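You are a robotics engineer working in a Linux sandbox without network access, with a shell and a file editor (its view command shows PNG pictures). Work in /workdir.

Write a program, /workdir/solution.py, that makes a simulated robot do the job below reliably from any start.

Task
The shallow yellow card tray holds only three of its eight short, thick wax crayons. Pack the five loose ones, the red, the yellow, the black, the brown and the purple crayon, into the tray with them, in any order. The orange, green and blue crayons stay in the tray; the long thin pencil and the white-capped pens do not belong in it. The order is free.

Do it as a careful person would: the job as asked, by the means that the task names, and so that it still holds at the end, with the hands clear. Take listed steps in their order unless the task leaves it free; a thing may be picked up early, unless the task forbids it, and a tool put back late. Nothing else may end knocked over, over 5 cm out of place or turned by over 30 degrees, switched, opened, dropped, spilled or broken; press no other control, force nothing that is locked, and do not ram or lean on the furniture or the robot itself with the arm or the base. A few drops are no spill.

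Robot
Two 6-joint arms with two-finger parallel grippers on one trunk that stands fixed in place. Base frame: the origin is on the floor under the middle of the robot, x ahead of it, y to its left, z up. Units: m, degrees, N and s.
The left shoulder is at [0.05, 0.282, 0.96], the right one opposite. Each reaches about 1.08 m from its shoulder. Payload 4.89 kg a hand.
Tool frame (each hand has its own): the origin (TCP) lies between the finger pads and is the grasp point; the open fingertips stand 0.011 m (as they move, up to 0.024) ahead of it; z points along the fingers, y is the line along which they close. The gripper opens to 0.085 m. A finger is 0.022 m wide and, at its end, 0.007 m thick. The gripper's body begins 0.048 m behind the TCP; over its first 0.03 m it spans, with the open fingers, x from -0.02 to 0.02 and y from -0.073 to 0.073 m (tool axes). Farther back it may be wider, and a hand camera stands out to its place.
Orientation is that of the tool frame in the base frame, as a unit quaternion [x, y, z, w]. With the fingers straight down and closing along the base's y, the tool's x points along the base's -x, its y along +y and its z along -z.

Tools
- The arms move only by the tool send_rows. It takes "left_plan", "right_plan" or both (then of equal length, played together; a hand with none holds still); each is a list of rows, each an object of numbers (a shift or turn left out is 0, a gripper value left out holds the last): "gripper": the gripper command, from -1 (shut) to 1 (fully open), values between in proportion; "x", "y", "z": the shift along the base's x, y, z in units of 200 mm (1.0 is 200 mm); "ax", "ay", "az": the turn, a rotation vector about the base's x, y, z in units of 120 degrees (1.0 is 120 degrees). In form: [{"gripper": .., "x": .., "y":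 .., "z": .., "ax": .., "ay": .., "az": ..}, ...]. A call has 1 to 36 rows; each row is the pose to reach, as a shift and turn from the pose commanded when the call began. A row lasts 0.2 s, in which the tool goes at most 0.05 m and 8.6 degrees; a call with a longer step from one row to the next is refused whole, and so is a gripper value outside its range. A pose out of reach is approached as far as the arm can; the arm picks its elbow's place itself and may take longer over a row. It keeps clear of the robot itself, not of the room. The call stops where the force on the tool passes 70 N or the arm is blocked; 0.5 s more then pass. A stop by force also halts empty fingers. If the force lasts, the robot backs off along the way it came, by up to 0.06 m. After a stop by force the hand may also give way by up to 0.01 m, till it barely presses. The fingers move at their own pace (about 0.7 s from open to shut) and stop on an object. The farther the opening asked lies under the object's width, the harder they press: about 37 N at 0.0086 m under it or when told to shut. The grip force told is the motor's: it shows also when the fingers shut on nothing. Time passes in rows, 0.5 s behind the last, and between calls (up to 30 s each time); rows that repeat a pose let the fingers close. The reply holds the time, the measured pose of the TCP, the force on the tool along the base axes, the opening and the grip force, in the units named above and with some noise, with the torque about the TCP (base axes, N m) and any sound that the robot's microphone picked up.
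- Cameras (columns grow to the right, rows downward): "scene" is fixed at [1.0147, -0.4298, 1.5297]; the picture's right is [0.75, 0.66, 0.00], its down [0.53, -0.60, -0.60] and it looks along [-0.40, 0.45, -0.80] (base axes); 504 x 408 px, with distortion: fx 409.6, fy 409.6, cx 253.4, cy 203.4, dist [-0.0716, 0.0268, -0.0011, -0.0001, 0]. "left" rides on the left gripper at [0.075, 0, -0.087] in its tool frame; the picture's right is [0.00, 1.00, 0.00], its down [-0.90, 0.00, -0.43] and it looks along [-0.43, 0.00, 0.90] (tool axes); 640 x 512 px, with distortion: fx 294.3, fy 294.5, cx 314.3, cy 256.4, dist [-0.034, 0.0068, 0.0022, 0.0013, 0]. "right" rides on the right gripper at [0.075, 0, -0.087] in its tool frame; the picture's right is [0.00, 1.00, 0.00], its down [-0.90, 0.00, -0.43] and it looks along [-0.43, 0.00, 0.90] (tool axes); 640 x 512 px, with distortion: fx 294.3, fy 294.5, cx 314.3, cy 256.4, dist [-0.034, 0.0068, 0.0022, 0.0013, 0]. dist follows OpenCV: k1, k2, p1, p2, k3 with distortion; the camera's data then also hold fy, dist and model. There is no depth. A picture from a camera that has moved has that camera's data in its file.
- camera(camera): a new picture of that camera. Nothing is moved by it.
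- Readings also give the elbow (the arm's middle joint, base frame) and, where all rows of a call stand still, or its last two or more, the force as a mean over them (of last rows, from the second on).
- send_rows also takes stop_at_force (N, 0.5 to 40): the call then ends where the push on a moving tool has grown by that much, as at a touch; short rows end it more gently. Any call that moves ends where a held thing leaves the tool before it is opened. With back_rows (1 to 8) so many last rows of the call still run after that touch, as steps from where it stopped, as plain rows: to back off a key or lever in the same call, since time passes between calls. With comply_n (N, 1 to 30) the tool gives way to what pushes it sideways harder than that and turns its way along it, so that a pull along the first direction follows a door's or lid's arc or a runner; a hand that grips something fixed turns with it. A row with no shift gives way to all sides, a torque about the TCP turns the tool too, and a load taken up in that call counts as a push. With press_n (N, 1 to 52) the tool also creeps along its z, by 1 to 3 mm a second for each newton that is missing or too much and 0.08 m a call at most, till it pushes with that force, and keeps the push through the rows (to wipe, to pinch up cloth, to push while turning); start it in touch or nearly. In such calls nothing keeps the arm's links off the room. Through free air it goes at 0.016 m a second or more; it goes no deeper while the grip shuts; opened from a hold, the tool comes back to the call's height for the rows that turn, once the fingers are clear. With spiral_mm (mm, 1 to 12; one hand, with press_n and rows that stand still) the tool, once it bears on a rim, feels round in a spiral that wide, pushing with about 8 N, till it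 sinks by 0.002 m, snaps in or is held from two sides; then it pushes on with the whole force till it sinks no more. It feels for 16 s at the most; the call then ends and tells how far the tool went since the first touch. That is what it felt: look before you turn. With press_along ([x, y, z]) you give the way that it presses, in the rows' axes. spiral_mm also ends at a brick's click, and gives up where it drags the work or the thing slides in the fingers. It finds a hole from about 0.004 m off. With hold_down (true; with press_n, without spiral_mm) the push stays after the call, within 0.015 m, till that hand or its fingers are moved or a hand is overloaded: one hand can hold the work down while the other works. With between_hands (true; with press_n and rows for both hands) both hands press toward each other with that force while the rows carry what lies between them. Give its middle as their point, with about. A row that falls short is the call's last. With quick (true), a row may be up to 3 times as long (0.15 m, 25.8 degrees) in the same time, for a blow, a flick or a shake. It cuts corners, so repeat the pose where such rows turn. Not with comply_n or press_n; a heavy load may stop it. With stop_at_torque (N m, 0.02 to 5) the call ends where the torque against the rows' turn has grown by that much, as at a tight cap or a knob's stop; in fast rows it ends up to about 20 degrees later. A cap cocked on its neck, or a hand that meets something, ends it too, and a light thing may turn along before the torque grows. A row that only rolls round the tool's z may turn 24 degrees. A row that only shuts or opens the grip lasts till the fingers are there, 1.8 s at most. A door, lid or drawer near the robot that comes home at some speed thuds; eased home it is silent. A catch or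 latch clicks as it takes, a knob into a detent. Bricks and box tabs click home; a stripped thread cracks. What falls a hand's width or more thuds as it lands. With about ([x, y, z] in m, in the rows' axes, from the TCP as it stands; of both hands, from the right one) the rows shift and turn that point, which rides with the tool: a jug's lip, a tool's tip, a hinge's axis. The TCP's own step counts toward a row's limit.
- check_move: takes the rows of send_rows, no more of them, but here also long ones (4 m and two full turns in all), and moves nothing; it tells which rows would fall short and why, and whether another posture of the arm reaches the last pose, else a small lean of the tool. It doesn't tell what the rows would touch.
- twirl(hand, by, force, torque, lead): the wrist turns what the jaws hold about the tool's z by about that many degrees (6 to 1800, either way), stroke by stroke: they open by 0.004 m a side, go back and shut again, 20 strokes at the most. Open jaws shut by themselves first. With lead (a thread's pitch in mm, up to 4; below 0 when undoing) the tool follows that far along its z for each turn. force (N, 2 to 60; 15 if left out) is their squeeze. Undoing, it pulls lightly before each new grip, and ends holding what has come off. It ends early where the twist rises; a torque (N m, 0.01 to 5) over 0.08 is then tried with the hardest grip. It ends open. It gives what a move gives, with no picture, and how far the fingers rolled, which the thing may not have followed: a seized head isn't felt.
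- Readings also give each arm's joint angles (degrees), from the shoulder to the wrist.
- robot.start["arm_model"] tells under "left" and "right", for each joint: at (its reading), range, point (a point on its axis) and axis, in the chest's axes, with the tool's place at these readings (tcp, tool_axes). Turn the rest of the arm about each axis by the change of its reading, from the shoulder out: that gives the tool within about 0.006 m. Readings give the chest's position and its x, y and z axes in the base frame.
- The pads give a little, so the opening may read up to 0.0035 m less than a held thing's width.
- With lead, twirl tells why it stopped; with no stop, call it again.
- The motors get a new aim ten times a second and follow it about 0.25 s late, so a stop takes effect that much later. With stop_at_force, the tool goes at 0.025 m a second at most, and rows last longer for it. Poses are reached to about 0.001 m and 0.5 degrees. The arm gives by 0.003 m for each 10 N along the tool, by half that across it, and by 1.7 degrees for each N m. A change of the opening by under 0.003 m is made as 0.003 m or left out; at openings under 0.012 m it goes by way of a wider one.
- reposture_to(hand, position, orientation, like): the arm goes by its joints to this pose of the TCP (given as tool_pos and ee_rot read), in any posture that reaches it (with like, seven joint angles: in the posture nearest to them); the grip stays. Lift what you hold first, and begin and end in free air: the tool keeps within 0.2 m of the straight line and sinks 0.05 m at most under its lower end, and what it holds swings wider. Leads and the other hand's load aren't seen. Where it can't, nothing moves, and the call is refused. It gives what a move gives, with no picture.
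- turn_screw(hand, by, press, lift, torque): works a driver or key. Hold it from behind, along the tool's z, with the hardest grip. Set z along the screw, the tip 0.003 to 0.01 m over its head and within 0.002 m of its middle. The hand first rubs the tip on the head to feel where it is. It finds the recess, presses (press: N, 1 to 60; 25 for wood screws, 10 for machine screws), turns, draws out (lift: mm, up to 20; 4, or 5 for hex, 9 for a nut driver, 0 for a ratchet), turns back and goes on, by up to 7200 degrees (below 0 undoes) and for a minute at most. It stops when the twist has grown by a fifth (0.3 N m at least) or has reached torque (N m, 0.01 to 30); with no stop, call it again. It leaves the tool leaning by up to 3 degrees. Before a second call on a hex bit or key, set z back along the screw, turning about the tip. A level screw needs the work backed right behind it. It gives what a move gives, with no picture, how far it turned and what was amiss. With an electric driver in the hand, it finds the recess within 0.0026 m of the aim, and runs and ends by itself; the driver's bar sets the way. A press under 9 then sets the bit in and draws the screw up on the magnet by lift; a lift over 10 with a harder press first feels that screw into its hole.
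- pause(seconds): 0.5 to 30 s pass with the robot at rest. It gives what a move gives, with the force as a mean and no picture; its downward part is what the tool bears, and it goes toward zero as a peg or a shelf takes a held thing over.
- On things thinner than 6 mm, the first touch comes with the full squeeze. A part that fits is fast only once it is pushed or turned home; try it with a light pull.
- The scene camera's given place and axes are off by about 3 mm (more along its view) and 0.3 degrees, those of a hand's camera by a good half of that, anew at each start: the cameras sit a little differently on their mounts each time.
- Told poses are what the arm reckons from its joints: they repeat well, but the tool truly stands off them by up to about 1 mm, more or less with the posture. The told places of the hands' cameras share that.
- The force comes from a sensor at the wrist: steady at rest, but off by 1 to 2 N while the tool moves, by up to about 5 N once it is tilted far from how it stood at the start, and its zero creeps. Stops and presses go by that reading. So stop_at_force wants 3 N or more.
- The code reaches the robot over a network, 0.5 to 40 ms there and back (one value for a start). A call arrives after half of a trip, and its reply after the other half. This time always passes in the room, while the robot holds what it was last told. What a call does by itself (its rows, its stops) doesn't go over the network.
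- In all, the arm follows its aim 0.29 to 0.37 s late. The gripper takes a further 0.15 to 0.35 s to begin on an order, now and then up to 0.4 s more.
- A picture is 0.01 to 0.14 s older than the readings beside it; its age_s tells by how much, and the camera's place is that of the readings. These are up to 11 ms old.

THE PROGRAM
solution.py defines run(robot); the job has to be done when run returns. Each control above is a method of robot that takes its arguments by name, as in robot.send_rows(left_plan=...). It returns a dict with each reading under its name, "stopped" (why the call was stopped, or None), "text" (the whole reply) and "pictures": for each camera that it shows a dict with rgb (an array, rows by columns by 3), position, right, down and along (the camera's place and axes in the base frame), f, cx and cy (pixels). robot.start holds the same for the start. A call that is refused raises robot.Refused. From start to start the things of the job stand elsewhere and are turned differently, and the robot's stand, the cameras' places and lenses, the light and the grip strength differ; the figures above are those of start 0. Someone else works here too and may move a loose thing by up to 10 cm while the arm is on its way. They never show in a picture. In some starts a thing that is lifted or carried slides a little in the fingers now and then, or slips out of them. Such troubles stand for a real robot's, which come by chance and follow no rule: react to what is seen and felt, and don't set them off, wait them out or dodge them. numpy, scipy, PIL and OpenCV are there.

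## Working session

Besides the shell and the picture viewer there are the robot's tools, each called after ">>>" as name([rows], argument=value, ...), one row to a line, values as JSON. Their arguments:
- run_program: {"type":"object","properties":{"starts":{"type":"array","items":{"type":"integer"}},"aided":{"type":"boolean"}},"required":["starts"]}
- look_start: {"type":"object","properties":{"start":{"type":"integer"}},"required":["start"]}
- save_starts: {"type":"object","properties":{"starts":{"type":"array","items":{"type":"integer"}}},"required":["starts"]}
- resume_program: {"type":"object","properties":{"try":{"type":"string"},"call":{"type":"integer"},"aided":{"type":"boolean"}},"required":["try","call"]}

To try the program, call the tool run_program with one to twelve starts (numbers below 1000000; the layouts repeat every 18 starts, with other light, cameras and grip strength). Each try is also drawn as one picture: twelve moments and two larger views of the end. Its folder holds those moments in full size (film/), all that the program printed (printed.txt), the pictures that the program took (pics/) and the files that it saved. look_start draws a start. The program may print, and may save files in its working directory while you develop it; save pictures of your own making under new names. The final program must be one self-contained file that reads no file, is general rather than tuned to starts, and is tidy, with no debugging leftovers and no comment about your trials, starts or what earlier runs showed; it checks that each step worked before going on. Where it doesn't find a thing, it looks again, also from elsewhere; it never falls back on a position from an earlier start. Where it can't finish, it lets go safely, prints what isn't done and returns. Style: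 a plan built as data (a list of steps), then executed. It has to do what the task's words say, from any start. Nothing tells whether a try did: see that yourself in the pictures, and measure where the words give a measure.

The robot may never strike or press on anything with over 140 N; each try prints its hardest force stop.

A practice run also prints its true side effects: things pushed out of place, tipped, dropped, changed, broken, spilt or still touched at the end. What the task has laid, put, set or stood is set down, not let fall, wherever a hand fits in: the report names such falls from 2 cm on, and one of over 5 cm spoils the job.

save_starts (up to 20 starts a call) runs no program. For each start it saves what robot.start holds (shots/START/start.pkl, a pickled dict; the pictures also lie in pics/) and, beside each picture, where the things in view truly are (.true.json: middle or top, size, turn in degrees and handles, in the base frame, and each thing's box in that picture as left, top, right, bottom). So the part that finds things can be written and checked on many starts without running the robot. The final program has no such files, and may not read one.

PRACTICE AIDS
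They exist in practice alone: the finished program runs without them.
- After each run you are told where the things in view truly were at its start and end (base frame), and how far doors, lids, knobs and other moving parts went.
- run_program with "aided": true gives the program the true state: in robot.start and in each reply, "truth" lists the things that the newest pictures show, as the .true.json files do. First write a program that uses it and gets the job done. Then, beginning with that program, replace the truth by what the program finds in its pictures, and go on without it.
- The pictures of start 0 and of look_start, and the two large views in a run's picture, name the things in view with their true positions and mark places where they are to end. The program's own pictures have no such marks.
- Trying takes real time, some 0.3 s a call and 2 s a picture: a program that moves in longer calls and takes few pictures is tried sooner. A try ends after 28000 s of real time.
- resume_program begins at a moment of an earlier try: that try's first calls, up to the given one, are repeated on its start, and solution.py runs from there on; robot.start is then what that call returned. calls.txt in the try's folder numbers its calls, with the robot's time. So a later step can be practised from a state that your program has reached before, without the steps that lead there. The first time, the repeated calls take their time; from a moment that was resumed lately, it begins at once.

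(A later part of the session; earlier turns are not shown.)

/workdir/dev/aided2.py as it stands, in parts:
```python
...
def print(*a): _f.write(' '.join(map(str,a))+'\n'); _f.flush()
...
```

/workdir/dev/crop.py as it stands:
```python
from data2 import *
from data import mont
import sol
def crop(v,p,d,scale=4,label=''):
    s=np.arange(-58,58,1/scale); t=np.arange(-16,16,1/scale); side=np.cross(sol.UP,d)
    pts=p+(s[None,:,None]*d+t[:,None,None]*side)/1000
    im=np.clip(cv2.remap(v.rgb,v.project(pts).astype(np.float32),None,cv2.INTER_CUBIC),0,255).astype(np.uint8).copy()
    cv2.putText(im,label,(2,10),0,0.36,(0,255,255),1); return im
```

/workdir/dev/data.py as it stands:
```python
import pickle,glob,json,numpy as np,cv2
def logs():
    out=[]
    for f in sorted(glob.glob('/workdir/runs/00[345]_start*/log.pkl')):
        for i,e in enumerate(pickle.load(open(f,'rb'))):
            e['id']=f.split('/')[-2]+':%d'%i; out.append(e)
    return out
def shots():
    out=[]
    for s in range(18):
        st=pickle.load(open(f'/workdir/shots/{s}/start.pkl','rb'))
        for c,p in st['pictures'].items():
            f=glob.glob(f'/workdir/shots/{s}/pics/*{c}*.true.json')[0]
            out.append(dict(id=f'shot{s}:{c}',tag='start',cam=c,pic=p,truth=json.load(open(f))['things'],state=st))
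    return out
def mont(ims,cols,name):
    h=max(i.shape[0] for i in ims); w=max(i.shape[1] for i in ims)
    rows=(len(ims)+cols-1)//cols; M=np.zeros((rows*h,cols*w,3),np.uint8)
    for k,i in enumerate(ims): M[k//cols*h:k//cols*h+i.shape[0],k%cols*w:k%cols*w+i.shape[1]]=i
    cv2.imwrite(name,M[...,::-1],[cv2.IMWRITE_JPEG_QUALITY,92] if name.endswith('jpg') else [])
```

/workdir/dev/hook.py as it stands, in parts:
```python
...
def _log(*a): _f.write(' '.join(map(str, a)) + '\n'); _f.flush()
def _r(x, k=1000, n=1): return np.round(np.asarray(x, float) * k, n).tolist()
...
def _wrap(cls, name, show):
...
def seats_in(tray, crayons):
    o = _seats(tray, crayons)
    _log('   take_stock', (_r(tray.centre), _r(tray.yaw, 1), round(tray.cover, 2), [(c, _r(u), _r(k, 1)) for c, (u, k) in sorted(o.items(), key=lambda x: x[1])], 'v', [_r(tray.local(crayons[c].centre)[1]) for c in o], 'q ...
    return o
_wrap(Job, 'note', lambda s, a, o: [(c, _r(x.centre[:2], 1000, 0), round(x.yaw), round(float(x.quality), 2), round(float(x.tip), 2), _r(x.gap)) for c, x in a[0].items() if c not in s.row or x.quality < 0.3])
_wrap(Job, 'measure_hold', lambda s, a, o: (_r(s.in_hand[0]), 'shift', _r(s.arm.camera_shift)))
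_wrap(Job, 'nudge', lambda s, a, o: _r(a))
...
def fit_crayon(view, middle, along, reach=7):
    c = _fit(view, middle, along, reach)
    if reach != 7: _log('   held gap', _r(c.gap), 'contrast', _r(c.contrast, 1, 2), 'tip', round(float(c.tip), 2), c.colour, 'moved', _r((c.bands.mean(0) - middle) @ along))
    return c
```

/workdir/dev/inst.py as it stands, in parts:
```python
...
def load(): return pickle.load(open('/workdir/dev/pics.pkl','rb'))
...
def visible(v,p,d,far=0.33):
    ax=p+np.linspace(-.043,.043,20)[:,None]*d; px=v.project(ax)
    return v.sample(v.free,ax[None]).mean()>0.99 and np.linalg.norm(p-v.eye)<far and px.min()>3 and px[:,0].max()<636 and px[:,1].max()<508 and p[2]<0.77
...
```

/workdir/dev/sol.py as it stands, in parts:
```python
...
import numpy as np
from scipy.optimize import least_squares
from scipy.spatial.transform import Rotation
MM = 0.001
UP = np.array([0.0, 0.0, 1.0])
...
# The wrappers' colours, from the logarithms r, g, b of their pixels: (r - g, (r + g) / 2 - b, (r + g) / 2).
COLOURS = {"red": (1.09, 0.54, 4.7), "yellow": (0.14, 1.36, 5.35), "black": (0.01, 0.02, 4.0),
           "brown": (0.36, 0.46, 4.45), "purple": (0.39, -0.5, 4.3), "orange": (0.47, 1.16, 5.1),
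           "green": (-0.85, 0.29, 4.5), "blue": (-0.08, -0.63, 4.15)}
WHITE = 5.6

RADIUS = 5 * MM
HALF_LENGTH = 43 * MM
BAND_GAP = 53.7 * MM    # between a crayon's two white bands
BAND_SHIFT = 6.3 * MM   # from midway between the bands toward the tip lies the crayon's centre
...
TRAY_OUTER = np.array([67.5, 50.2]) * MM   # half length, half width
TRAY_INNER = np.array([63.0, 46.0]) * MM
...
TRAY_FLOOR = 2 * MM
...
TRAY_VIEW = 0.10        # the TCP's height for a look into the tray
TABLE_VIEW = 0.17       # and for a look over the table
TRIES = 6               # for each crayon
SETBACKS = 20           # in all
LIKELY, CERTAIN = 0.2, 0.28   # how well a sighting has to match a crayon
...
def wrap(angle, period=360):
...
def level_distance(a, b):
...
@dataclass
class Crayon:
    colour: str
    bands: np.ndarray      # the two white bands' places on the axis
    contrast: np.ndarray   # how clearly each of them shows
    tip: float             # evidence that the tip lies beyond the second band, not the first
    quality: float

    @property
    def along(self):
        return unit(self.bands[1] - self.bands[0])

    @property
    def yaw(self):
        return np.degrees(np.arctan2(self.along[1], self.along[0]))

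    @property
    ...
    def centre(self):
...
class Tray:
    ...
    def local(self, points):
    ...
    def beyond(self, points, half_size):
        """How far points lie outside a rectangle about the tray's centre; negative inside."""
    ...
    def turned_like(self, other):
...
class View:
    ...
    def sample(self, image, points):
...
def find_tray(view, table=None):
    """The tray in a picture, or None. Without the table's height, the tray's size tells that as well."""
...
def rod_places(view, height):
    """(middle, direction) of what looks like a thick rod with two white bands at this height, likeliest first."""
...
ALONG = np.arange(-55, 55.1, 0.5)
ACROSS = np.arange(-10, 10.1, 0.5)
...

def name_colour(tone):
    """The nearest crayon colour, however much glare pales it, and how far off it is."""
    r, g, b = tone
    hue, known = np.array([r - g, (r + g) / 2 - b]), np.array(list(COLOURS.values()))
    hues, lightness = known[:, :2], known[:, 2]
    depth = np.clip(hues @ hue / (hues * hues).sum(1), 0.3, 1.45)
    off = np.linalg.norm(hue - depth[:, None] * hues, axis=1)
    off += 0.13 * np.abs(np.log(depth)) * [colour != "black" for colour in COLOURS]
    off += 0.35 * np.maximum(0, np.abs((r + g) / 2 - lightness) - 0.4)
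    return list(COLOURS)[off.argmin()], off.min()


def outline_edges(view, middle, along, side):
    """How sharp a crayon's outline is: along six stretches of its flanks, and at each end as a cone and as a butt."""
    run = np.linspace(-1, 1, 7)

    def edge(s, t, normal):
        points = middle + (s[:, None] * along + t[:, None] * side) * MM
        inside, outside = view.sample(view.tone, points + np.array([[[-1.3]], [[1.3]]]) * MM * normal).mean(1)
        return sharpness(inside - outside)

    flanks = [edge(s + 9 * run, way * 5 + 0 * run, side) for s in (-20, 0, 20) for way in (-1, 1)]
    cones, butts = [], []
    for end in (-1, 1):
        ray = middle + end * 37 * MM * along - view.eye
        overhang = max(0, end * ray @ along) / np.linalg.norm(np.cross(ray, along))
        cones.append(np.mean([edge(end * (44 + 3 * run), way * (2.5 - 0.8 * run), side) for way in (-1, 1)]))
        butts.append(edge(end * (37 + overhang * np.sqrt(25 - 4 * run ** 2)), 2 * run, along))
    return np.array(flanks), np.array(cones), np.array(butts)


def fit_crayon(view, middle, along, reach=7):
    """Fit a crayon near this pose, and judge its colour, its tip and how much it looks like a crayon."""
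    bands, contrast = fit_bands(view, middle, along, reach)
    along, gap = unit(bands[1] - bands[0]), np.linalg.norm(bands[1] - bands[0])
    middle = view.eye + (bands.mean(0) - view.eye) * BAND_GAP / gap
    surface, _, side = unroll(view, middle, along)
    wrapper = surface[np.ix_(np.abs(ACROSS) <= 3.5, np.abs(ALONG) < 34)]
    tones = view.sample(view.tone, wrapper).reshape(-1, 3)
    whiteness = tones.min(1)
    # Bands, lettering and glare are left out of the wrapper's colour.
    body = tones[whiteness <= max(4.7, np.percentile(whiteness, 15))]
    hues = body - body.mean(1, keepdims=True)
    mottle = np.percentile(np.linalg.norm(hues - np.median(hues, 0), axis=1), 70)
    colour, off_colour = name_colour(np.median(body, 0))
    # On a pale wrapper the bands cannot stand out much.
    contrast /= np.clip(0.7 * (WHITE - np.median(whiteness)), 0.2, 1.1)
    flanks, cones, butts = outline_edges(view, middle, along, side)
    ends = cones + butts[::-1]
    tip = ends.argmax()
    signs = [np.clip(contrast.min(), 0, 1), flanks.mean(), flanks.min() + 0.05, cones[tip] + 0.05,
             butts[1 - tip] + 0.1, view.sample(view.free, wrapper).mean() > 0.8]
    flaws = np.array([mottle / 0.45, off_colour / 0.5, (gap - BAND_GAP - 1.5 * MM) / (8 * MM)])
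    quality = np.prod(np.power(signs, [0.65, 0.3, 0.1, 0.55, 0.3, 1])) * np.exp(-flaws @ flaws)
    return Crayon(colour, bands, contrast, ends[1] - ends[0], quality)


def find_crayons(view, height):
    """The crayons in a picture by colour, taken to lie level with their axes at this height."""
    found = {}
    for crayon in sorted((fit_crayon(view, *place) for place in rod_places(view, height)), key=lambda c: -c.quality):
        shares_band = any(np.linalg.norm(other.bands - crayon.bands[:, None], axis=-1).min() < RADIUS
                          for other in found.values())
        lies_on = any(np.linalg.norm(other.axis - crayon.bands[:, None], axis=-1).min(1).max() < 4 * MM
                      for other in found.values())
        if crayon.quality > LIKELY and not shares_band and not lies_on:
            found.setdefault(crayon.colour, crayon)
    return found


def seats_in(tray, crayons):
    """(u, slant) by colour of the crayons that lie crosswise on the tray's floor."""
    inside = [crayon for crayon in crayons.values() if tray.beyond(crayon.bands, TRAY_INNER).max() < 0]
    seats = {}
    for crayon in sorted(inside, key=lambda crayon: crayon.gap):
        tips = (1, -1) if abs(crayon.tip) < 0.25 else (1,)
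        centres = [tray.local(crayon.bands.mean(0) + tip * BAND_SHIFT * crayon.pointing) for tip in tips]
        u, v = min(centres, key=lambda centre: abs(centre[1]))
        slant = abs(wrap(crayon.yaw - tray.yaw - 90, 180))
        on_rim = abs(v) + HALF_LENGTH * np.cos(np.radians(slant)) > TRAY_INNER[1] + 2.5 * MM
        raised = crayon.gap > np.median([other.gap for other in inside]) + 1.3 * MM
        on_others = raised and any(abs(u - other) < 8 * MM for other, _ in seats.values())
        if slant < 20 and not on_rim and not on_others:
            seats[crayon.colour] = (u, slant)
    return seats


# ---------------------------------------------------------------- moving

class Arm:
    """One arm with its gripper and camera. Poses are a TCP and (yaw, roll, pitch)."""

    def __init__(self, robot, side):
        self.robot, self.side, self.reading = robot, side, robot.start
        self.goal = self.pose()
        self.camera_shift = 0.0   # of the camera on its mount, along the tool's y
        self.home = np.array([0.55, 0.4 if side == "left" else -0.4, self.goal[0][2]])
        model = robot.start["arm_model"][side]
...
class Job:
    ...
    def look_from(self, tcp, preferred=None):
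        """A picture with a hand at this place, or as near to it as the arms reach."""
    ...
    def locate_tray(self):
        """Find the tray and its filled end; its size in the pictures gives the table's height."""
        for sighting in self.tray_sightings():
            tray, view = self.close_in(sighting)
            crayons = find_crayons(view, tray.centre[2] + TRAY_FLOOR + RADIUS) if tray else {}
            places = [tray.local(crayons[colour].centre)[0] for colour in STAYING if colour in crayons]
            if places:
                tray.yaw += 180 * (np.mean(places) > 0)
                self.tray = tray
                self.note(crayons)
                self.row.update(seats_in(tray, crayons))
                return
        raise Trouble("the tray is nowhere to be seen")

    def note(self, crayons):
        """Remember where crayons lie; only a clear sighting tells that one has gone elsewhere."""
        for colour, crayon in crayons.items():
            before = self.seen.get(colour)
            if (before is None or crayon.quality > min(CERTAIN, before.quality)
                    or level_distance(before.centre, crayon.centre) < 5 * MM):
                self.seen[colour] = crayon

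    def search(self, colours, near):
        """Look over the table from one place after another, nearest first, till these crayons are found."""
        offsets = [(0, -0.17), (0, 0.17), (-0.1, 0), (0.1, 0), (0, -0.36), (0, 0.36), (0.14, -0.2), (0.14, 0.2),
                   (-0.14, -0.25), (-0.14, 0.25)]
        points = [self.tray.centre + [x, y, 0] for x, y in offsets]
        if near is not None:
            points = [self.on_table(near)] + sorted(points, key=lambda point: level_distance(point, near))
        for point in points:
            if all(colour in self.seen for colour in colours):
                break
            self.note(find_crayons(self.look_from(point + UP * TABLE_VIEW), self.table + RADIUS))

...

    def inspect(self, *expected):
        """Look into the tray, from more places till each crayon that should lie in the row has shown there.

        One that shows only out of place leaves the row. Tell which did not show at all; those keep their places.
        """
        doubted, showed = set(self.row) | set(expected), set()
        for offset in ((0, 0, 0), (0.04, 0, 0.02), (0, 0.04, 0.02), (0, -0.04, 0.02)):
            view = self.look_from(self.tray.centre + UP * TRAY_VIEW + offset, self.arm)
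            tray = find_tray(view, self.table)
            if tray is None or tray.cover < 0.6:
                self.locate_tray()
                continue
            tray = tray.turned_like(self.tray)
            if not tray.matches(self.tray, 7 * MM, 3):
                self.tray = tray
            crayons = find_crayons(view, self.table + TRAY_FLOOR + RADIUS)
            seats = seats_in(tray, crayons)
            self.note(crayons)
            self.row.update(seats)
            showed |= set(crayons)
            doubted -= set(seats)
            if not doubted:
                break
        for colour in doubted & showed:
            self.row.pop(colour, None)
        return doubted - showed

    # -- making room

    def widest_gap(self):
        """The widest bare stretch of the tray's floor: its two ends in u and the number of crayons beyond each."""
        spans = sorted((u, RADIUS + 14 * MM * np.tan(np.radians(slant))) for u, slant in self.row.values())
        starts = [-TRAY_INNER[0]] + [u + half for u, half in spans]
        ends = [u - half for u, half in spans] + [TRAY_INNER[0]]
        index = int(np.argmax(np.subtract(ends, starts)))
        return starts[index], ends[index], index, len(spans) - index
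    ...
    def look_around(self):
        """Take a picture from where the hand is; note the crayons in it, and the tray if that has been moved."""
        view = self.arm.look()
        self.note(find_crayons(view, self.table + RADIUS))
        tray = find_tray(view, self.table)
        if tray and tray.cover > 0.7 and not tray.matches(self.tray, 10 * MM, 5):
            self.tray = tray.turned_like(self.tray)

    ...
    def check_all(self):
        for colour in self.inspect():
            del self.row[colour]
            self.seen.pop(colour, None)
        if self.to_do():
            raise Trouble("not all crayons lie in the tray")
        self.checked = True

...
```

View /workdir/dev/m.png

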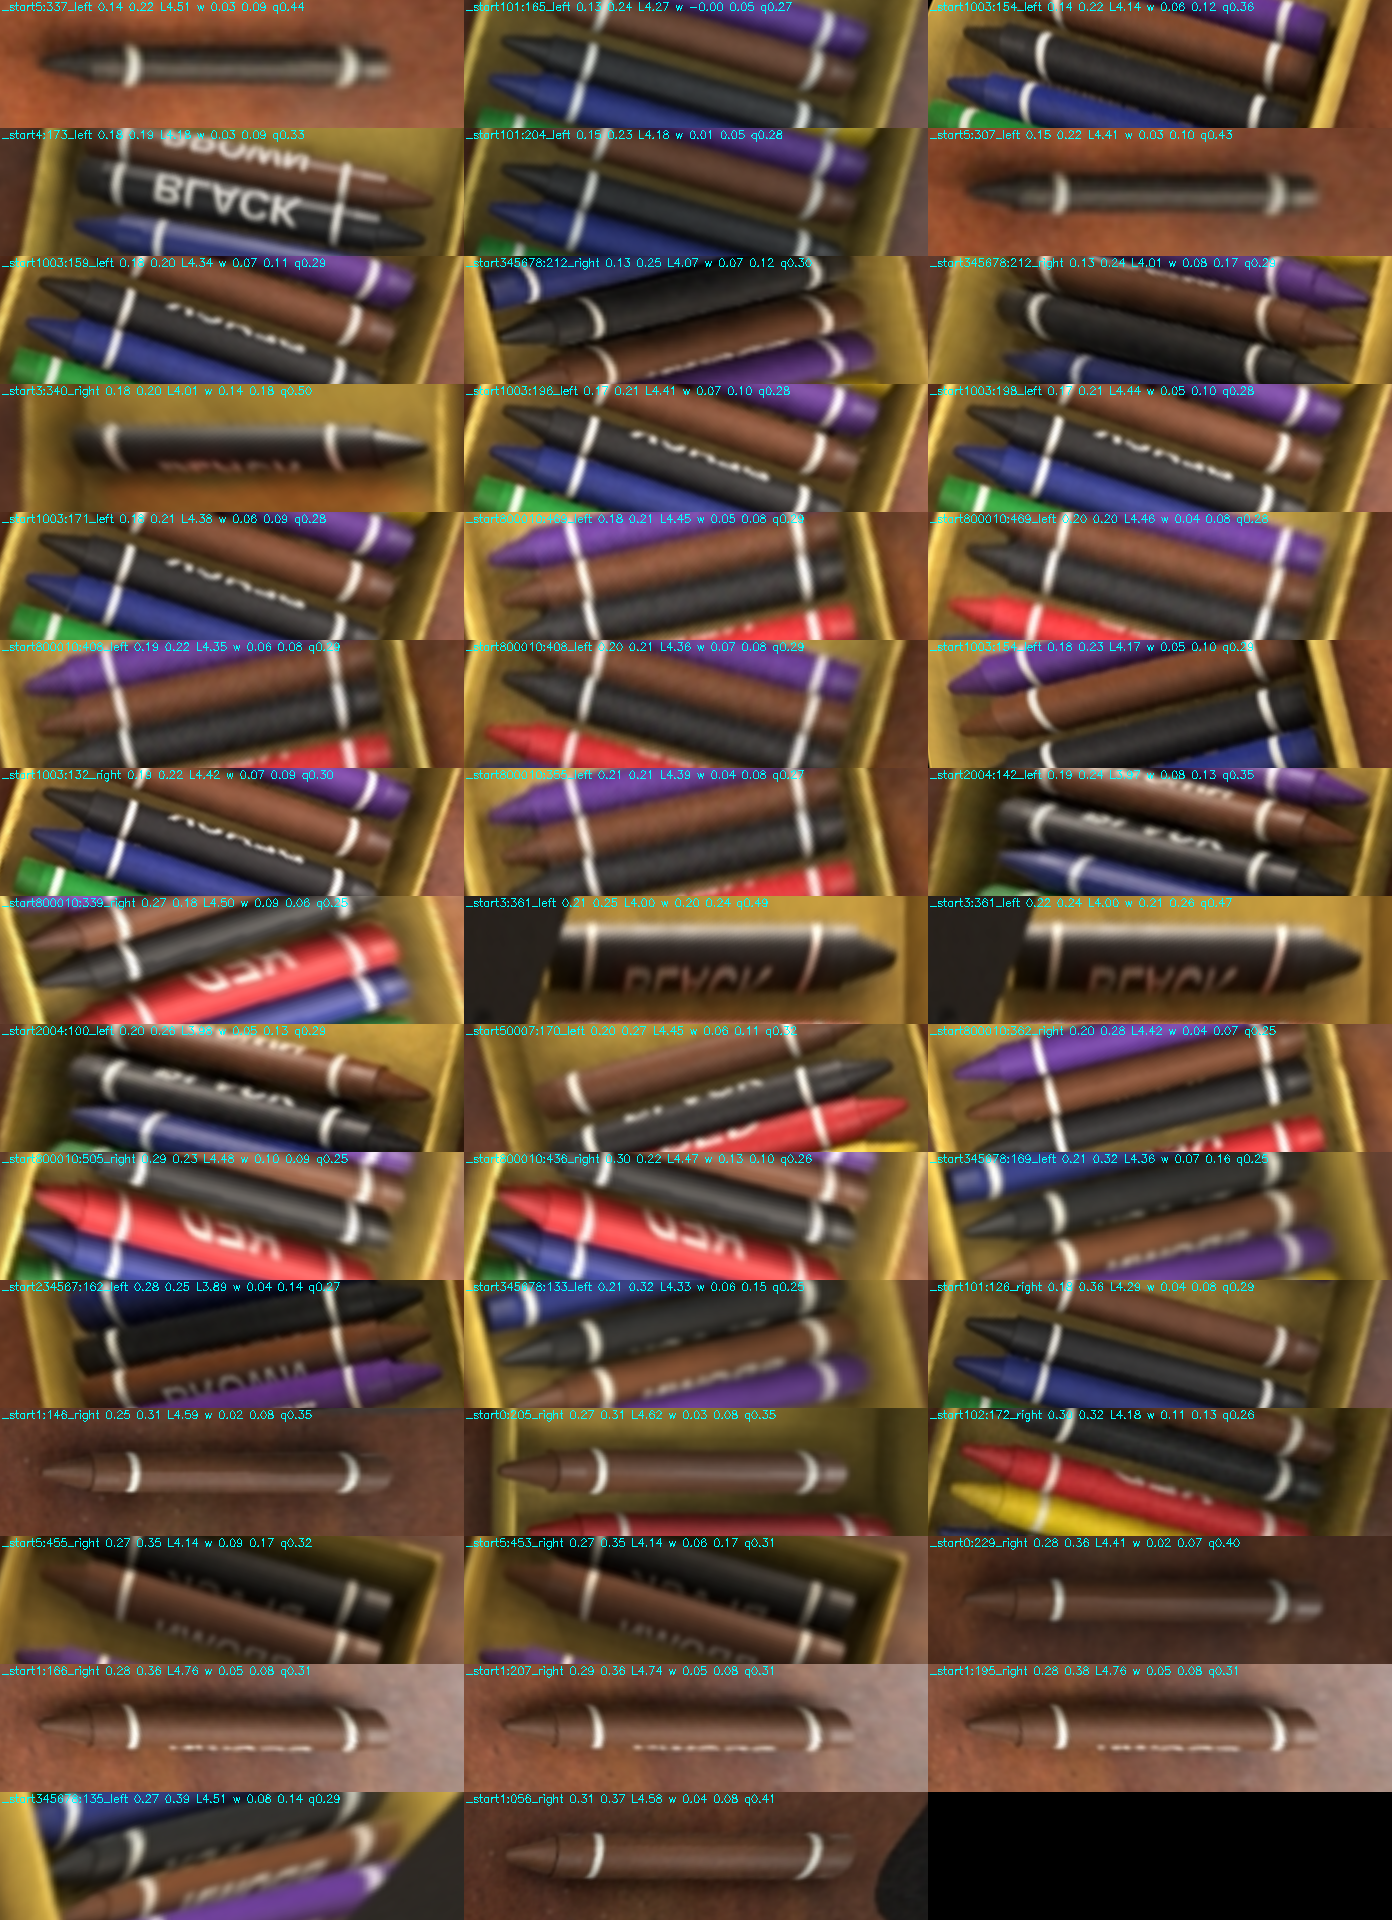

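```bash
cd /workdir/dev; cat > t34.py <<'E'
import pickle,numpy as np,cv2,sol,data2,collections
from sol import *
P,R=pickle.load(open('r31.pkl','rb'))
hue=lambda t:np.array((t[0]-t[1],(t[0]+t[1])/2-t[2]))
by=collections.defaultdict(list)
for r in R: by[r['n']].append(r)
np.set_printoptions(suppress=True,precision=2,linewidth=190)
K=[]; D=[]
for n,L in by.items():
    found=[]
    for r in sorted(L,key=lambda r:-r['c'].quality):
        c=r['c']
        if c.quality>0.2 and not any(np.linalg.norm(o.bands-c.bands[:,None],axis=-1).min()<RADIUS or np.linalg.norm(o.axis-c.bands[:,None],axis=-1).min(1).max()<4*MM for o in found):
            found.append(c); K.append(r)
    t=L[0]['tray']
    if t and t.cover>0.75 and '010' not in L[0]['id'][:3] and L[0]['step'] and L[0]['step'][:4] in('CHEC','MAKE','RECO'):
        ins=[c for c in found if t.beyond(c.bands,TRAY_INNER).max()<0]
        if len(ins)>=3:
            m=np.median([c.gap for c in ins])
            D+=[((c.gap-m)/MM,t.local(c.centre)[1]/MM,abs(wrap(c.yaw-t.yaw-90,180)),c.quality,abs(c.tip),L[0]['id'],c.colour) for c in ins]
A=np.array([d[:5] for d in D]); print(len(A))
for i,nm in enumerate(('dgap','v','slant','q','tip')): print(nm,np.percentile(A[:,i],[0,.1,1,10,50,90,99,99.9,100]))
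print([d for d in D if abs(d[0])>1.2 or abs(d[1])>3])
for col in COLOURS:
    C=[r['c'] for r in K if r['c'].colour==col and r['c'].quality>0.25]
    if col in('black','brown'): C=[r['c'] for r in K if r['c'].colour in('black','brown') and r['c'].quality>0.25 and (hue(r['c'].tone).sum()>0.5)==(col=='brown')]
    W=np.array([hue(c.white) for c in C]); H=np.array([hue(c.tone) for c in C])-np.clip(W,-0.1,0.2)
    print(col,len(C),'white',np.percentile(W,[1,50,99],0).T.ravel(),'hue',np.percentile(H,[0,1,50,99,100],0).T.ravel(),'L',np.percentile([c.tone[:2].mean() for c in C],[1,50,99]))
pickle.dump(K,open('k34.pkl','wb'))
E
python t34.py
```

```text
1347
dgap [-1.01 -0.97 -0.15 -0.07  0.    0.08  0.16  0.25  0.28]
v [-2.84 -2.82 -1.74 -0.94 -0.26  0.37  0.86  1.13  1.13]
slant [0.   0.   0.   0.03 0.17 0.53 1.36 2.19 2.29]
q [0.21 0.21 0.26 0.44 0.6  0.72 0.76 0.77 0.78]
tip [0.36 0.38 0.47 0.67 0.98 1.18 1.3  1.35 1.39]
[]
red 510 white [0.09 0.23 0.4  0.06 0.17 0.32] hue [ 0.19  0.24  0.9   1.15  1.18 -0.05  0.    0.38  0.58  0.6 ] L [4.43 4.75 5.04]
yellow 531 white [0.   0.06 0.12 0.08 0.33 0.55] hue [0.01 0.05 0.09 0.22 0.28 0.6  0.63 1.18 1.48 1.65] L [5.   5.33 5.55]
black 594 white [-0.03  0.02  0.11  0.01  0.07  0.17] hue [-0.04 -0.03  0.01  0.12  0.2  -0.11 -0.09 -0.02  0.13  0.19] L [3.78 4.14 4.48]
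brown 492 white [0.02 0.08 0.14 0.07 0.13 0.24] hue [0.21 0.21 0.29 0.38 0.49 0.21 0.23 0.34 0.46 0.5 ] L [4.24 4.57 4.84]
purple 415 white [ 0.01  0.08  0.15 -0.15 -0.04  0.06] hue [ 0.19  0.21  0.32  0.42  0.43 -0.56 -0.54 -0.44 -0.21 -0.17] L [4.08 4.41 4.69]
orange 553 white [0.03 0.15 0.28 0.17 0.31 0.52] hue [0.16 0.22 0.33 0.43 0.46 0.62 0.71 0.94 1.22 1.29] L [4.69 5.14 5.39]
green 613 white [-0.25 -0.11 -0.02  0.05  0.13  0.25] hue [-1.01 -0.94 -0.73 -0.42 -0.38  0.03  0.05  0.19  0.29  0.31] L [4.19 4.55 4.84]
blue 609 white [-0.04  0.    0.05 -0.14 -0.04  0.09] hue [-0.23 -0.16 -0.09  0.    0.04 -0.77 -0.71 -0.57 -0.31 -0.21] L [3.81 4.17 4.49]
```

```bash
cd /workdir/dev; cp sol.py sol_v2.py; cat > t35.py <<'E'
import pickle,numpy as np,sol
K=pickle.load(open('k34.pkl','rb'))
np.set_printoptions(suppress=True,precision=2,linewidth=190)
hue=lambda t:np.array((t[0]-t[1],(t[0]+t[1])/2-t[2]))
for col in sol.COLOURS:
    C=[r['c'] for r in K if r['c'].colour==col and r['c'].quality>0.25]
    if col in('black','brown'): C=[r['c'] for r in K if r['c'].colour in('black','brown') and r['c'].quality>0.25 and (hue(r['c'].tone).sum()>0.5)==(col=='brown')]
    H=np.array([hue(c.tone)-0.5*hue(c.white) for c in C])
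    print(col,len(C),'hue',np.percentile(H,[0,1,50,99,100],0).T.ravel(),'L',np.percentile([c.tone[:2].mean() for c in C],[1,50,99]))
E
python t35.py; cat t26.py t27.py t29.py
```

```text
red 510 hue [0.24 0.29 0.98 1.2  1.24 0.02 0.06 0.47 0.61 0.65] L [4.43 4.75 5.04]
yellow 531 hue [0.01 0.05 0.12 0.22 0.28 0.65 0.68 1.21 1.48 1.62] L [5.   5.33 5.55]
black 594 hue [-0.06 -0.03  0.03  0.13  0.22 -0.09 -0.07  0.02  0.17  0.21] L [3.78 4.14 4.48]
brown 492 hue [0.24 0.26 0.33 0.41 0.58 0.27 0.29 0.41 0.54 0.59] L [4.24 4.57 4.84]
purple 415 hue [ 0.25  0.27  0.36  0.46  0.47 -0.58 -0.56 -0.45 -0.25 -0.21] L [4.08 4.41 4.69]
orange 553 hue [0.25 0.3  0.39 0.5  0.51 0.66 0.73 0.99 1.21 1.29] L [4.69 5.14 5.39]
green 613 hue [-1.   -0.96 -0.76 -0.42 -0.4   0.09  0.11  0.26  0.37  0.38] L [4.19 4.55 4.84]
blue 609 hue [-0.23 -0.15 -0.08  0.01  0.05 -0.78 -0.73 -0.58 -0.35 -0.2 ] L [3.81 4.17 4.49]
"""full detection: all candidates with features"""
from inst import *
import sol
from multiprocessing import Pool
cv2.setNumThreads(1)
P=load()
def work(n):
    e=P[n]; v=view(e,sol); z=0.767 if e['step'].split()[0] in('tray','CHECK_PACKED','MAKE_ROOM','LOCATE_TRAY') else 0.765
    pl=sol.rod_places(v,z); C=[sol.fit_crayon(v,*p) for p in pl]
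    return n,C,[(c,p,d) for c,p,d,t in e['T'] if c and visible(v,p,d)]
if __name__=='__main__':
    seen=set(); N=[]
    for n,e in enumerate(P):
        k=(e['start'],e['full'],tuple(np.round(e['tcp']*50)),len(e['T']),e['step'] if e['full'] else 0,len(e.get('picked',[])))
        if e['step'].split()[0] not in('held','over','laid','pushed','LAY','MAKE_ROOM') and k not in seen: seen.add(k); N.append(n)
    print(len(N)); pickle.dump(Pool(2).map(work,N,5),open('r26.pkl','wb'))
from inst import *
import sol,sys,collections
from crop import crop,mont
P=load(); R=pickle.load(open('r26.pkl','rb')); np.set_printoptions(suppress=True,precision=2,linewidth=190)
Q=(lambda c:c.quality) if len(sys.argv)<2 else eval('lambda c:(lambda con,fm,fmin,end,tip,mottle,off,dgap,cone,butt,free:'+sys.argv[1]+')(**c.dbg)')
true=[];ghost=[]
for n,C,T in R:
    e=P[n]; C=sorted(C,key=lambda c:-Q(c)); kept=[]
    for c in C:
        if not any(np.linalg.norm(o.axis-c.bands[:,None],axis=-1).min(1).max()<.004 or np.linalg.norm(o.bands-c.bands[:,None],axis=-1).min()<.005 for o in kept): kept.append(c)
    match=lambda c,p,d:np.linalg.norm((c.bands.mean(0)-p+sol.BAND_SHIFT*d)[:2])<.007 and abs(c.along@d)>.995
    for col,p,d in T:
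        m=[c for c in kept if match(c,p,d)]; true.append((Q(m[0]) if m else 0,n,col,p,d,m[0] if m else None))
    tr=[o for o in data2.layout(e['start']) if o['name']=='crayon tray inside'][0]; tray=sol.Tray(np.array(tr['top']),tr['yaw'])
    for c in kept:
        if any(match(c,p,k*d) for _,p,d,_ in e['T'] for k in(1,-1)): continue
        if tray.beyond(c.bands,sol.TRAY_OUTER+.01).max()<0 and (not e['full']) and e['picked'] and abs(sol.wrap(c.yaw-tray.yaw-90,180))<6: continue
        if any(np.linalg.norm((c.centre-p)[:2])<.016 and abs(c.along@d)>.99 and c.colour==col for col,p,d,_ in e['T']): continue
        if c.colour in sol.STAYING and tray.beyond(c.bands,sol.TRAY_OUTER+.01).max()<0 and abs(sol.wrap(c.yaw-tray.yaw-90,180))<8: continue
        ghost.append((Q(c),n,c))
true.sort(key=lambda x:x[0]); ghost.sort(key=lambda x:-x[0])
print(len(true),'true',np.array([t[0] for t in true[:60:2]])); print('ghost',np.array([g[0] for g in ghost[:60:2]]))
for k in []: print(k,np.percentile([t[5].dbg[k] for t in true if t[5]],[.5,2,10,50,90,99]),np.percentile([g[2].dbg[k] for g in ghost[:200]],[10,50,90]))
ims=[crop(view(P[n],sol),p,d,3,f"{P[n]['id'][9:]} {col}>{c.colour if c else None} q{q:.2f}") for q,n,col,p,d,c in []]
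ims+=[crop(view(P[n],sol),c.bands.mean(0),c.along,3,f"G {P[n]['id'][9:]} {c.colour} q{q:.2f}") for q,n,c in ghost[:60:2]]
mont(ims,3,'m.png')
import sys
exec(open('t27.py').read().split("print(len(true)")[0])
for c in sol.COLOURS:
    print(c,'hover',np.sort([t[0] for t in true if t[5] and t[2]==c and P[t[1]]['width']<.03 and abs(t[3][1]-P[t[1]]['tcp'][1])<.02 and abs(t[3][0]-P[t[1]]['tcp'][0])<.04])[:5],'table',np.sort([t[0] for t in true if t[5] and t[2]==c and t[3][2]<.766])[:5],'tray',np.sort([t[0] for t in true if t[5] and t[2]==c and t[3][2]>.766 and P[t[1]]['step'].split()[0] in('tray','CHECK_PACKED','LOCATE_TRAY')])[:5])
def intray(g):
    tr=[o for o in data2.layout(P[g[1]]['start']) if o['name']=='crayon tray inside'][0]; return sol.Tray(np.array(tr['top']),tr['yaw']).beyond(g[2].bands.mean(0),sol.TRAY_OUTER)<0
print([(round(float(g[0]),2),g[2].colour,P[g[1]]['step'][:5]) for g in ghost[:200] if intray(g)][:12]); print([(round(float(g[0]),2),g[2].colour) for g in ghost[:200] if not intray(g)][:12])
```

```bash
cd /workdir/dev; python - <<'E'
s=open('sol.py').read()
def rep(a,b,n=1):
    global s
    assert s.count(a)==n,(a,s.count(a)); s=s.replace(a,b)
rep("from scipy.optimize import least_squares","from scipy.optimize import least_squares, linear_sum_assignment")
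i=s.index('COLOURS = {'); j=s.index('WHITE = 5.6')
s=s[:i]+'''COLOURS = {"red": (0.98, 0.47, 4.75), "yellow": (0.12, 1.21, 5.35), "black": (0.06, 0.06, 4.1),
           "brown": (0.33, 0.41, 4.55), "purple": (0.36, -0.45, 4.4), "orange": (0.39, 0.99, 5.15),
           "green": (-0.76, 0.26, 4.55), "blue": (-0.08, -0.58, 4.15)}
PALEST = 0.38           # the least hue that glare leaves of a colour
'''+s[j:]
rep('''class Crayon:
    colour: str
    bands''','''class Crayon:
    bands''')
rep('''    quality: float

''','''    matches: dict          # colour: how much it looks like the crayon of that colour
    colour: str = None

    @property
    def quality(self):
        return self.matches[self.colour] if self.colour else max(self.matches.values())

''')
i=s.index('def name_colour'); j=s.index('def outline_edges')
s=s[:i]+'''def colour_misses(tone):
    """How far a wrapper's tone lies from each crayon's colour, however much glare pales that."""
    r, g, b = tone
    hue, known = np.array([r - g, (r + g) / 2 - b]), np.array(list(COLOURS.values()))
    hues, lightness = known[:, :2], known[:, 2]
    strength = np.linalg.norm(hues, axis=1)
    depth = np.where(strength > PALEST, np.clip(hues @ hue / strength ** 2, PALEST / strength, 1.45), 1)
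    misses = np.linalg.norm(hue - depth[:, None] * hues, axis=1) + 0.13 * np.abs(np.log(depth))
    return misses + 0.35 * np.maximum(0, np.abs((r + g) / 2 - lightness) - 0.4)


'''+s[j:]
rep('''    colour, off_colour = name_colour(np.median(body, 0))
''','''    # The bands show the light's own colour, mixed with some of the wrapper's.
    on_bands = np.abs(np.abs(ALONG) - BAND_GAP / 2 / MM) < 0.75
    white = np.median(view.sample(view.tone, surface[np.ix_(np.abs(ACROSS) <= 3, on_bands)]), (0, 1))
    misses = colour_misses(np.median(body, 0) - 0.5 * (white - white.mean()))
''')
rep('''    flaws = np.array([mottle / 0.45, off_colour / 0.5, (gap - BAND_GAP - 1.5 * MM) / (8 * MM)])
    quality = np.prod(np.power(signs, [0.65, 0.3, 0.1, 0.55, 0.3, 1])) * np.exp(-flaws @ flaws)
    return Crayon(colour, bands, contrast, ends[1] - ends[0], quality)
''','''    flaws = (mottle / 0.45) ** 2 + ((gap - BAND_GAP - 1.5 * MM) / (8 * MM)) ** 2 + (misses / 0.5) ** 2
    matches = np.prod(np.power(signs, [0.65, 0.3, 0.1, 0.55, 0.3, 1])) * np.exp(-flaws)
    return Crayon(bands, contrast, ends[1] - ends[0], dict(zip(COLOURS, matches)))
''')
i=s.index('def find_crayons'); j=s.index('# ---------------------------------------------------------------- moving')
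s=s[:i]+'''def find_crayons(view, height):
    """The crayons in a picture, taken to lie level with their axes at this height."""
    found = []
    for crayon in sorted((fit_crayon(view, *place) for place in rod_places(view, height)), key=lambda c: -c.quality):
        shares_band = any(np.linalg.norm(other.bands - crayon.bands[:, None], axis=-1).min() < RADIUS
                          for other in found)
        lies_on = any(np.linalg.norm(other.axis - crayon.bands[:, None], axis=-1).min(1).max() < 4 * MM
                      for other in found)
        if crayon.quality > LIKELY and not shares_band and not lies_on:
            found.append(crayon)
    return found


def name_crayons(crayons, known):
    """Crayons by colour. Each colour is given once, and less readily far from where it is known to lie."""
    def merit(crayon, colour):
        elsewhere = colour in known and level_distance(known[colour].centre, crayon.centre) > 40 * MM
        match = crayon.matches[colour]
        return (match > LIKELY) * (match * (0.75 if elsewhere else 1) - 0.7 * LIKELY)

    colours = list(COLOURS)
    merits = np.array([[merit(crayon, colour) for colour in colours] for crayon in crayons]).reshape(-1, len(colours))
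    return {colours[k]: replace(crayons[i], colour=colours[k])
            for i, k in zip(*linear_sum_assignment(-merits)) if merits[i, k] > 0}


def seats_in(tray, crayons):
    """(u, slant) by colour of the crayons that lie crosswise on the tray's floor.

    One that rests on others or on the rim looks longer or shorter than the rest, or reaches past a wall.
    """
    inside = [crayon for crayon in crayons.values() if tray.beyond(crayon.bands, TRAY_INNER).max() < 0]
    seats = {}
    for crayon in inside:
        tips = (1, -1) if abs(crayon.tip) < 0.25 else (1,)
        centres = [tray.local(crayon.bands.mean(0) + tip * BAND_SHIFT * crayon.pointing) for tip in tips]
        u, v = min(centres, key=lambda centre: abs(centre[1]))
        slant = abs(wrap(crayon.yaw - tray.yaw - 90, 180))
        within = abs(v) + HALF_LENGTH * np.cos(np.radians(slant)) < TRAY_INNER[1] + 1.3 * MM
        level = abs(crayon.gap - np.median([other.gap for other in inside])) < 0.9 * MM
        if slant < 20 and within and level:
            seats[crayon.colour] = (u, slant)
    return seats


'''+s[j:]
rep('''            crayons = find_crayons(view, tray.centre[2] + TRAY_FLOOR + RADIUS) if tray else {}
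''','''            crayons = self.spot(view, tray.centre[2] + TRAY_FLOOR) if tray else {}
''')
rep('''                self.note(crayons)
                self.row.update(seats_in(tray, crayons))
''','''                self.take_seats(seats_in(tray, crayons))
''')
rep('''    def note(self, crayons):
        """Remember where crayons lie; only a clear sighting tells that one has gone elsewhere."""
        for colour''','''    def spot(self, view, ground):
        """Find, name and remember the crayons in a picture; only a clear sighting tells that one has gone elsewhere."""
        crayons = name_crayons(find_crayons(view, ground + RADIUS), self.seen)
        for colour''')
rep('''                self.seen[colour] = crayon

''','''                self.seen[colour] = crayon
        return crayons

    def take_seats(self, seats):
        """Enter crayons in the row; whichever was thought to lie in one of their places leaves it."""
        self.row = {colour: (u, slant) for colour, (u, slant) in self.row.items()
                    if all(abs(u - other) > RADIUS for other, _ in seats.values())}
        self.row.update(seats)

''')
rep("self.note(find_crayons(self.look_from(point + UP * TABLE_VIEW), self.table + RADIUS))","self.spot(self.look_from(point + UP * TABLE_VIEW), self.table)")
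rep("self.note(find_crayons(view, self.table + RADIUS))","self.spot(view, self.table)")
i=s.index('    def inspect'); j=s.index('    # -- making room')
s=s[:i]+'''    def inspect(self, *expected, least=1):
        """Look into the tray from so many places, and from more till all that should lie in the row have shown there.

        A crayon that mostly shows out of place leaves the row. Tell which did not show at all; those keep their places.
        """
        wanted, votes = set(self.row) | set(expected), Counter()
        for count, offset in enumerate(TRAY_VIEWPOINTS, 1):
            view = self.look_from(self.tray.centre + UP * TRAY_VIEW + offset, self.arm)
            tray = find_tray(view, self.table)
            if tray is None or tray.cover < 0.6:
                self.locate_tray()
                continue
            tray = tray.turned_like(self.tray)
            if not tray.matches(self.tray, 7 * MM, 3):
                self.tray = tray
            crayons = self.spot(view, self.table + TRAY_FLOOR)
            seats = seats_in(tray, crayons)
            self.take_seats(seats)
            votes.update({colour: 1 if colour in seats else -1 for colour in crayons})
            if count >= least and all(colour in self.row and votes[colour] > 0 for colour in wanted):
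                break
        self.row = {colour: seat for colour, seat in self.row.items() if votes.get(colour, 1) > 0}
        return wanted - set(votes)

'''+s[j:]
rep('''        for colour in self.inspect():
            del self.row[colour]
''','''        for colour in self.inspect(least=3):
            self.row.pop(colour, None)
''')
rep('''TRIES = 6 ''','''TRAY_VIEWPOINTS = ((0, 0, 0), (0.03, 0.04, 0.02), (0.03, -0.04, 0.02), (0.05, 0, 0.01), (-0.02, 0, 0.03))
TRIES = 6 ''')
open('sol.py','w').write(s)
h=open('hook.py').read()
h=h.replace("_wrap(Job, 'note', lambda s, a, o:","_wrap(Job, 'spot', lambda s, a, o:").replace("for c, x in a[0].items() if c not in s.row or x.quality < 0.3]","for c, x in o.items() if c not in s.row or x.quality < 0.3]").replace("c.colour, 'moved'","max(c.matches, key=c.matches.get), 'moved'")
h=h.replace("for c in o] + [9])), 2)))\n    return o","for c in o] + [9])), 2)))\n    out = [(c, _r(tray.local(x.centre)), _r(x.gap), round(wrap(x.yaw - tray.yaw - 90, 180))) for c, x in crayons.items() if c not in o and tray.beyond(x.axis, TRAY_OUTER).min() < 0]\n    if out: _log('   unseated', out, 'usual', _r(np.median([x.gap for x in crayons.values()])))\n    return o")
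open('hook.py','w').write(h)
E
awk 'length>120' sol.py; grep -n "note" sol.py; python -c "import sol"
```

```text
889:        """Take a picture from where the hand is; note the crayons in it, and the tray if that has been moved."""
```

```bash
cd /workdir/dev; python -c "import sol; print('ok')"; grep -n "def name_crayons\|def take_seats\|def spot\|TRAY_VIEWPOINTS\|def inspect" sol.py; cat > t36.py <<'E'
"""naming of every labelled instance, fitted from its true pose, without any prior"""
from inst import *
import sol
from multiprocessing import Pool
cv2.setNumThreads(1)
P=load()
def work(n):
    e=P[n]; v=view(e,sol); out=[]
    for c,p,d,t in e['T']:
        if abs(t-90)>2 or not visible(v,p,d) or c is None: continue
        f=sol.fit_crayon(v,p-sol.BAND_SHIFT*d,d)
        other=max((k for k in f.matches if k!=c),key=f.matches.get)
        out.append((c,f.matches[c],other,f.matches[other],e['id'],e['step']))
    return out
if __name__=='__main__':
    R=sum(Pool(2).map(work,range(len(P)),20),[]); np.set_printoptions(suppress=True,precision=2,linewidth=190)
    for c in sol.COLOURS:
        A=[r for r in R if r[0]==c and max(r[1],r[3])>0.2]; A.sort(key=lambda r:-r[3]/r[1])
        print(c,len(A),'of',sum(r[0]==c for r in R),'q',np.percentile([r[1] for r in R if r[0]==c],[1,5,50]),'worst',[(r[2],round(r[3]/r[1],2)) for r in A[:6]],A[0][4])
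E
time python t36.py
```

```text
ok
50:TRAY_VIEWPOINTS = ((0, 0, 0), (0.03, 0.04, 0.02), (0.03, -0.04, 0.02), (0.05, 0, 0.01), (-0.02, 0, 0.03))
440:def name_crayons(crayons, known):
682:    def spot(self, view, ground):
692:    def take_seats(self, seats):
720:    def inspect(self, *expected, least=1):
726:        for count, offset in enumerate(TRAY_VIEWPOINTS, 1):
red 290 of 293 q [0.24 0.36 0.54] worst [('brown', np.float64(0.72)), ('brown', np.float64(0.55)), ('brown', np.float64(0.54)), ('brown', np.float64(0.5)), ('brown', np.float64(0.5)), ('brown', np.float64(0.5))] 005_start1:21
yellow 367 of 372 q [0.2  0.26 0.48] worst [('orange', np.float64(0.94)), ('orange', np.float64(0.93)), ('orange', np.float64(0.91)), ('orange', np.float64(0.91)), ('orange', np.float64(0.9)), ('orange', np.float64(0.9))] 005_start15:5
black 294 of 294 q [0.34 0.46 0.56] worst [('blue', np.float64(0.69)), ('brown', np.float64(0.65)), ('brown', np.float64(0.64)), ('brown', np.float64(0.64)), ('brown', np.float64(0.63)), ('brown', np.float64(0.63))] 005_start2:30
brown 314 of 315 q [0.23 0.27 0.4 ] worst [('orange', np.float64(1.12)), ('orange', np.float64(1.1)), ('orange', np.float64(1.1)), ('orange', np.float64(1.02)), ('black', np.float64(0.94)), ('red', np.float64(0.83))] 005_start1:21
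purple 323 of 323 q [0.23 0.46 0.66] worst [('blue', np.float64(1.63)), ('blue', np.float64(1.61)), ('blue', np.float64(1.34)), ('blue', np.float64(0.73)), ('blue', np.float64(0.72)), ('blue', np.float64(0.65))] 005_start10:8
orange 590 of 593 q [0.02 0.34 0.55] worst [('green', np.float64(36.27)), ('green', np.float64(31.72)), ('green', np.float64(13.92)), ('green', np.float64(11.1)), ('yellow', np.float64(0.94)), ('brown', np.float64(0.87))] 004_start3:21
green 547 of 550 q [0.21 0.38 0.64] worst [('black', np.float64(0.92)), ('black', np.float64(0.62)), ('black', np.float64(0.51)), ('black', np.float64(0.46)), ('black', np.float64(0.41)), ('black', np.float64(0.37))] 007_start40006:057_left
blue 519 of 520 q [0.25 0.44 0.7 ] worst [('green', np.float64(8.72)), ('green', np.float64(7.37)), ('purple', np.float64(0.75)), ('purple', np.float64(0.74)), ('purple', np.float64(0.73)), ('purple', np.float64(0.71))] 005_start10:8
real	0m38.032s
user	1m7.211s
sys	0m6.013s
```

```bash
cd /workdir/dev; cat > t37.py <<'E'
from inst import *
import sol
from crop import crop,mont
from multiprocessing import Pool
cv2.setNumThreads(1)
P=load(); last={}
_n=sol.colour_misses
def nc(t): last['t']=t.copy(); return _n(t)
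sol.colour_misses=nc
hue=lambda t:np.array((t[0]-t[1],(t[0]+t[1])/2-t[2],(t[0]+t[1])/2))
def work(n):
    e=P[n]; v=view(e,sol); out=[]
    for c,p,d,t in e['T']:
        if abs(t-90)>2 or not visible(v,p,d) or c is None: continue
        f=sol.fit_crayon(v,p-sol.BAND_SHIFT*d,d)
        other=max((k for k in f.matches if k!=c),key=f.matches.get)
        if f.quality>0.15 and f.matches[other]/f.matches[c]>0.85: out.append((f.matches[other]/f.matches[c],crop(v,p-sol.BAND_SHIFT*d,d,3,'%s %s>%s %.2f %.2f %s'%(e['id'][9:],c,other,f.matches[c],f.matches[other],hue(last['t']).round(2)))))
    return out
if __name__=='__main__':
    R=sum(Pool(2).map(work,range(len(P)),20),[]); R.sort(key=lambda r:-r[0]); print(len(R)); mont([r[1] for r in R[:40]],4,'m.png')
E
python t37.py
```

```text
46
```

View /workdir/dev/m.png

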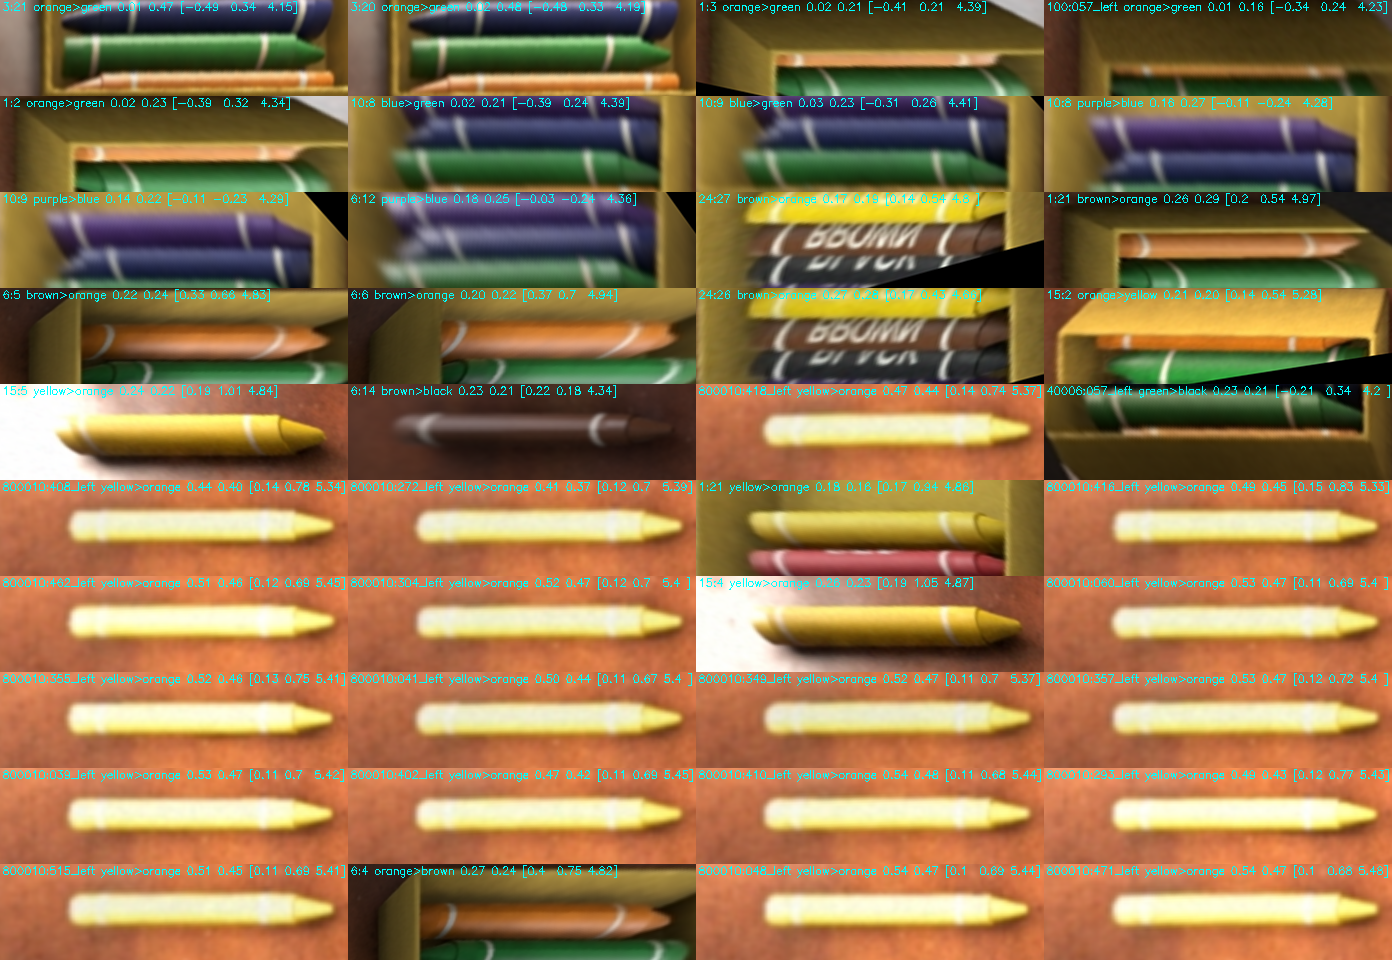

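```bash
cd /workdir; sh dev/build.sh "['roll','fall','moved','late','slide','tilt','tray','rim','row','askew','wall','side','over']"; python -c "import solution"; rm -f trace.txt; cat dev/build.sh
```

```text
#!/bin/sh
# build.sh ["['fault', ...]"]
cd /workdir/dev; cat sol.py hook.py > ../solution.py
[ -n "$1" ] && sed "s/__FAULTS__/$1/" faults.py >> ../solution.py
python -c "compile(open('../solution.py').read(),'s','exec')"
```

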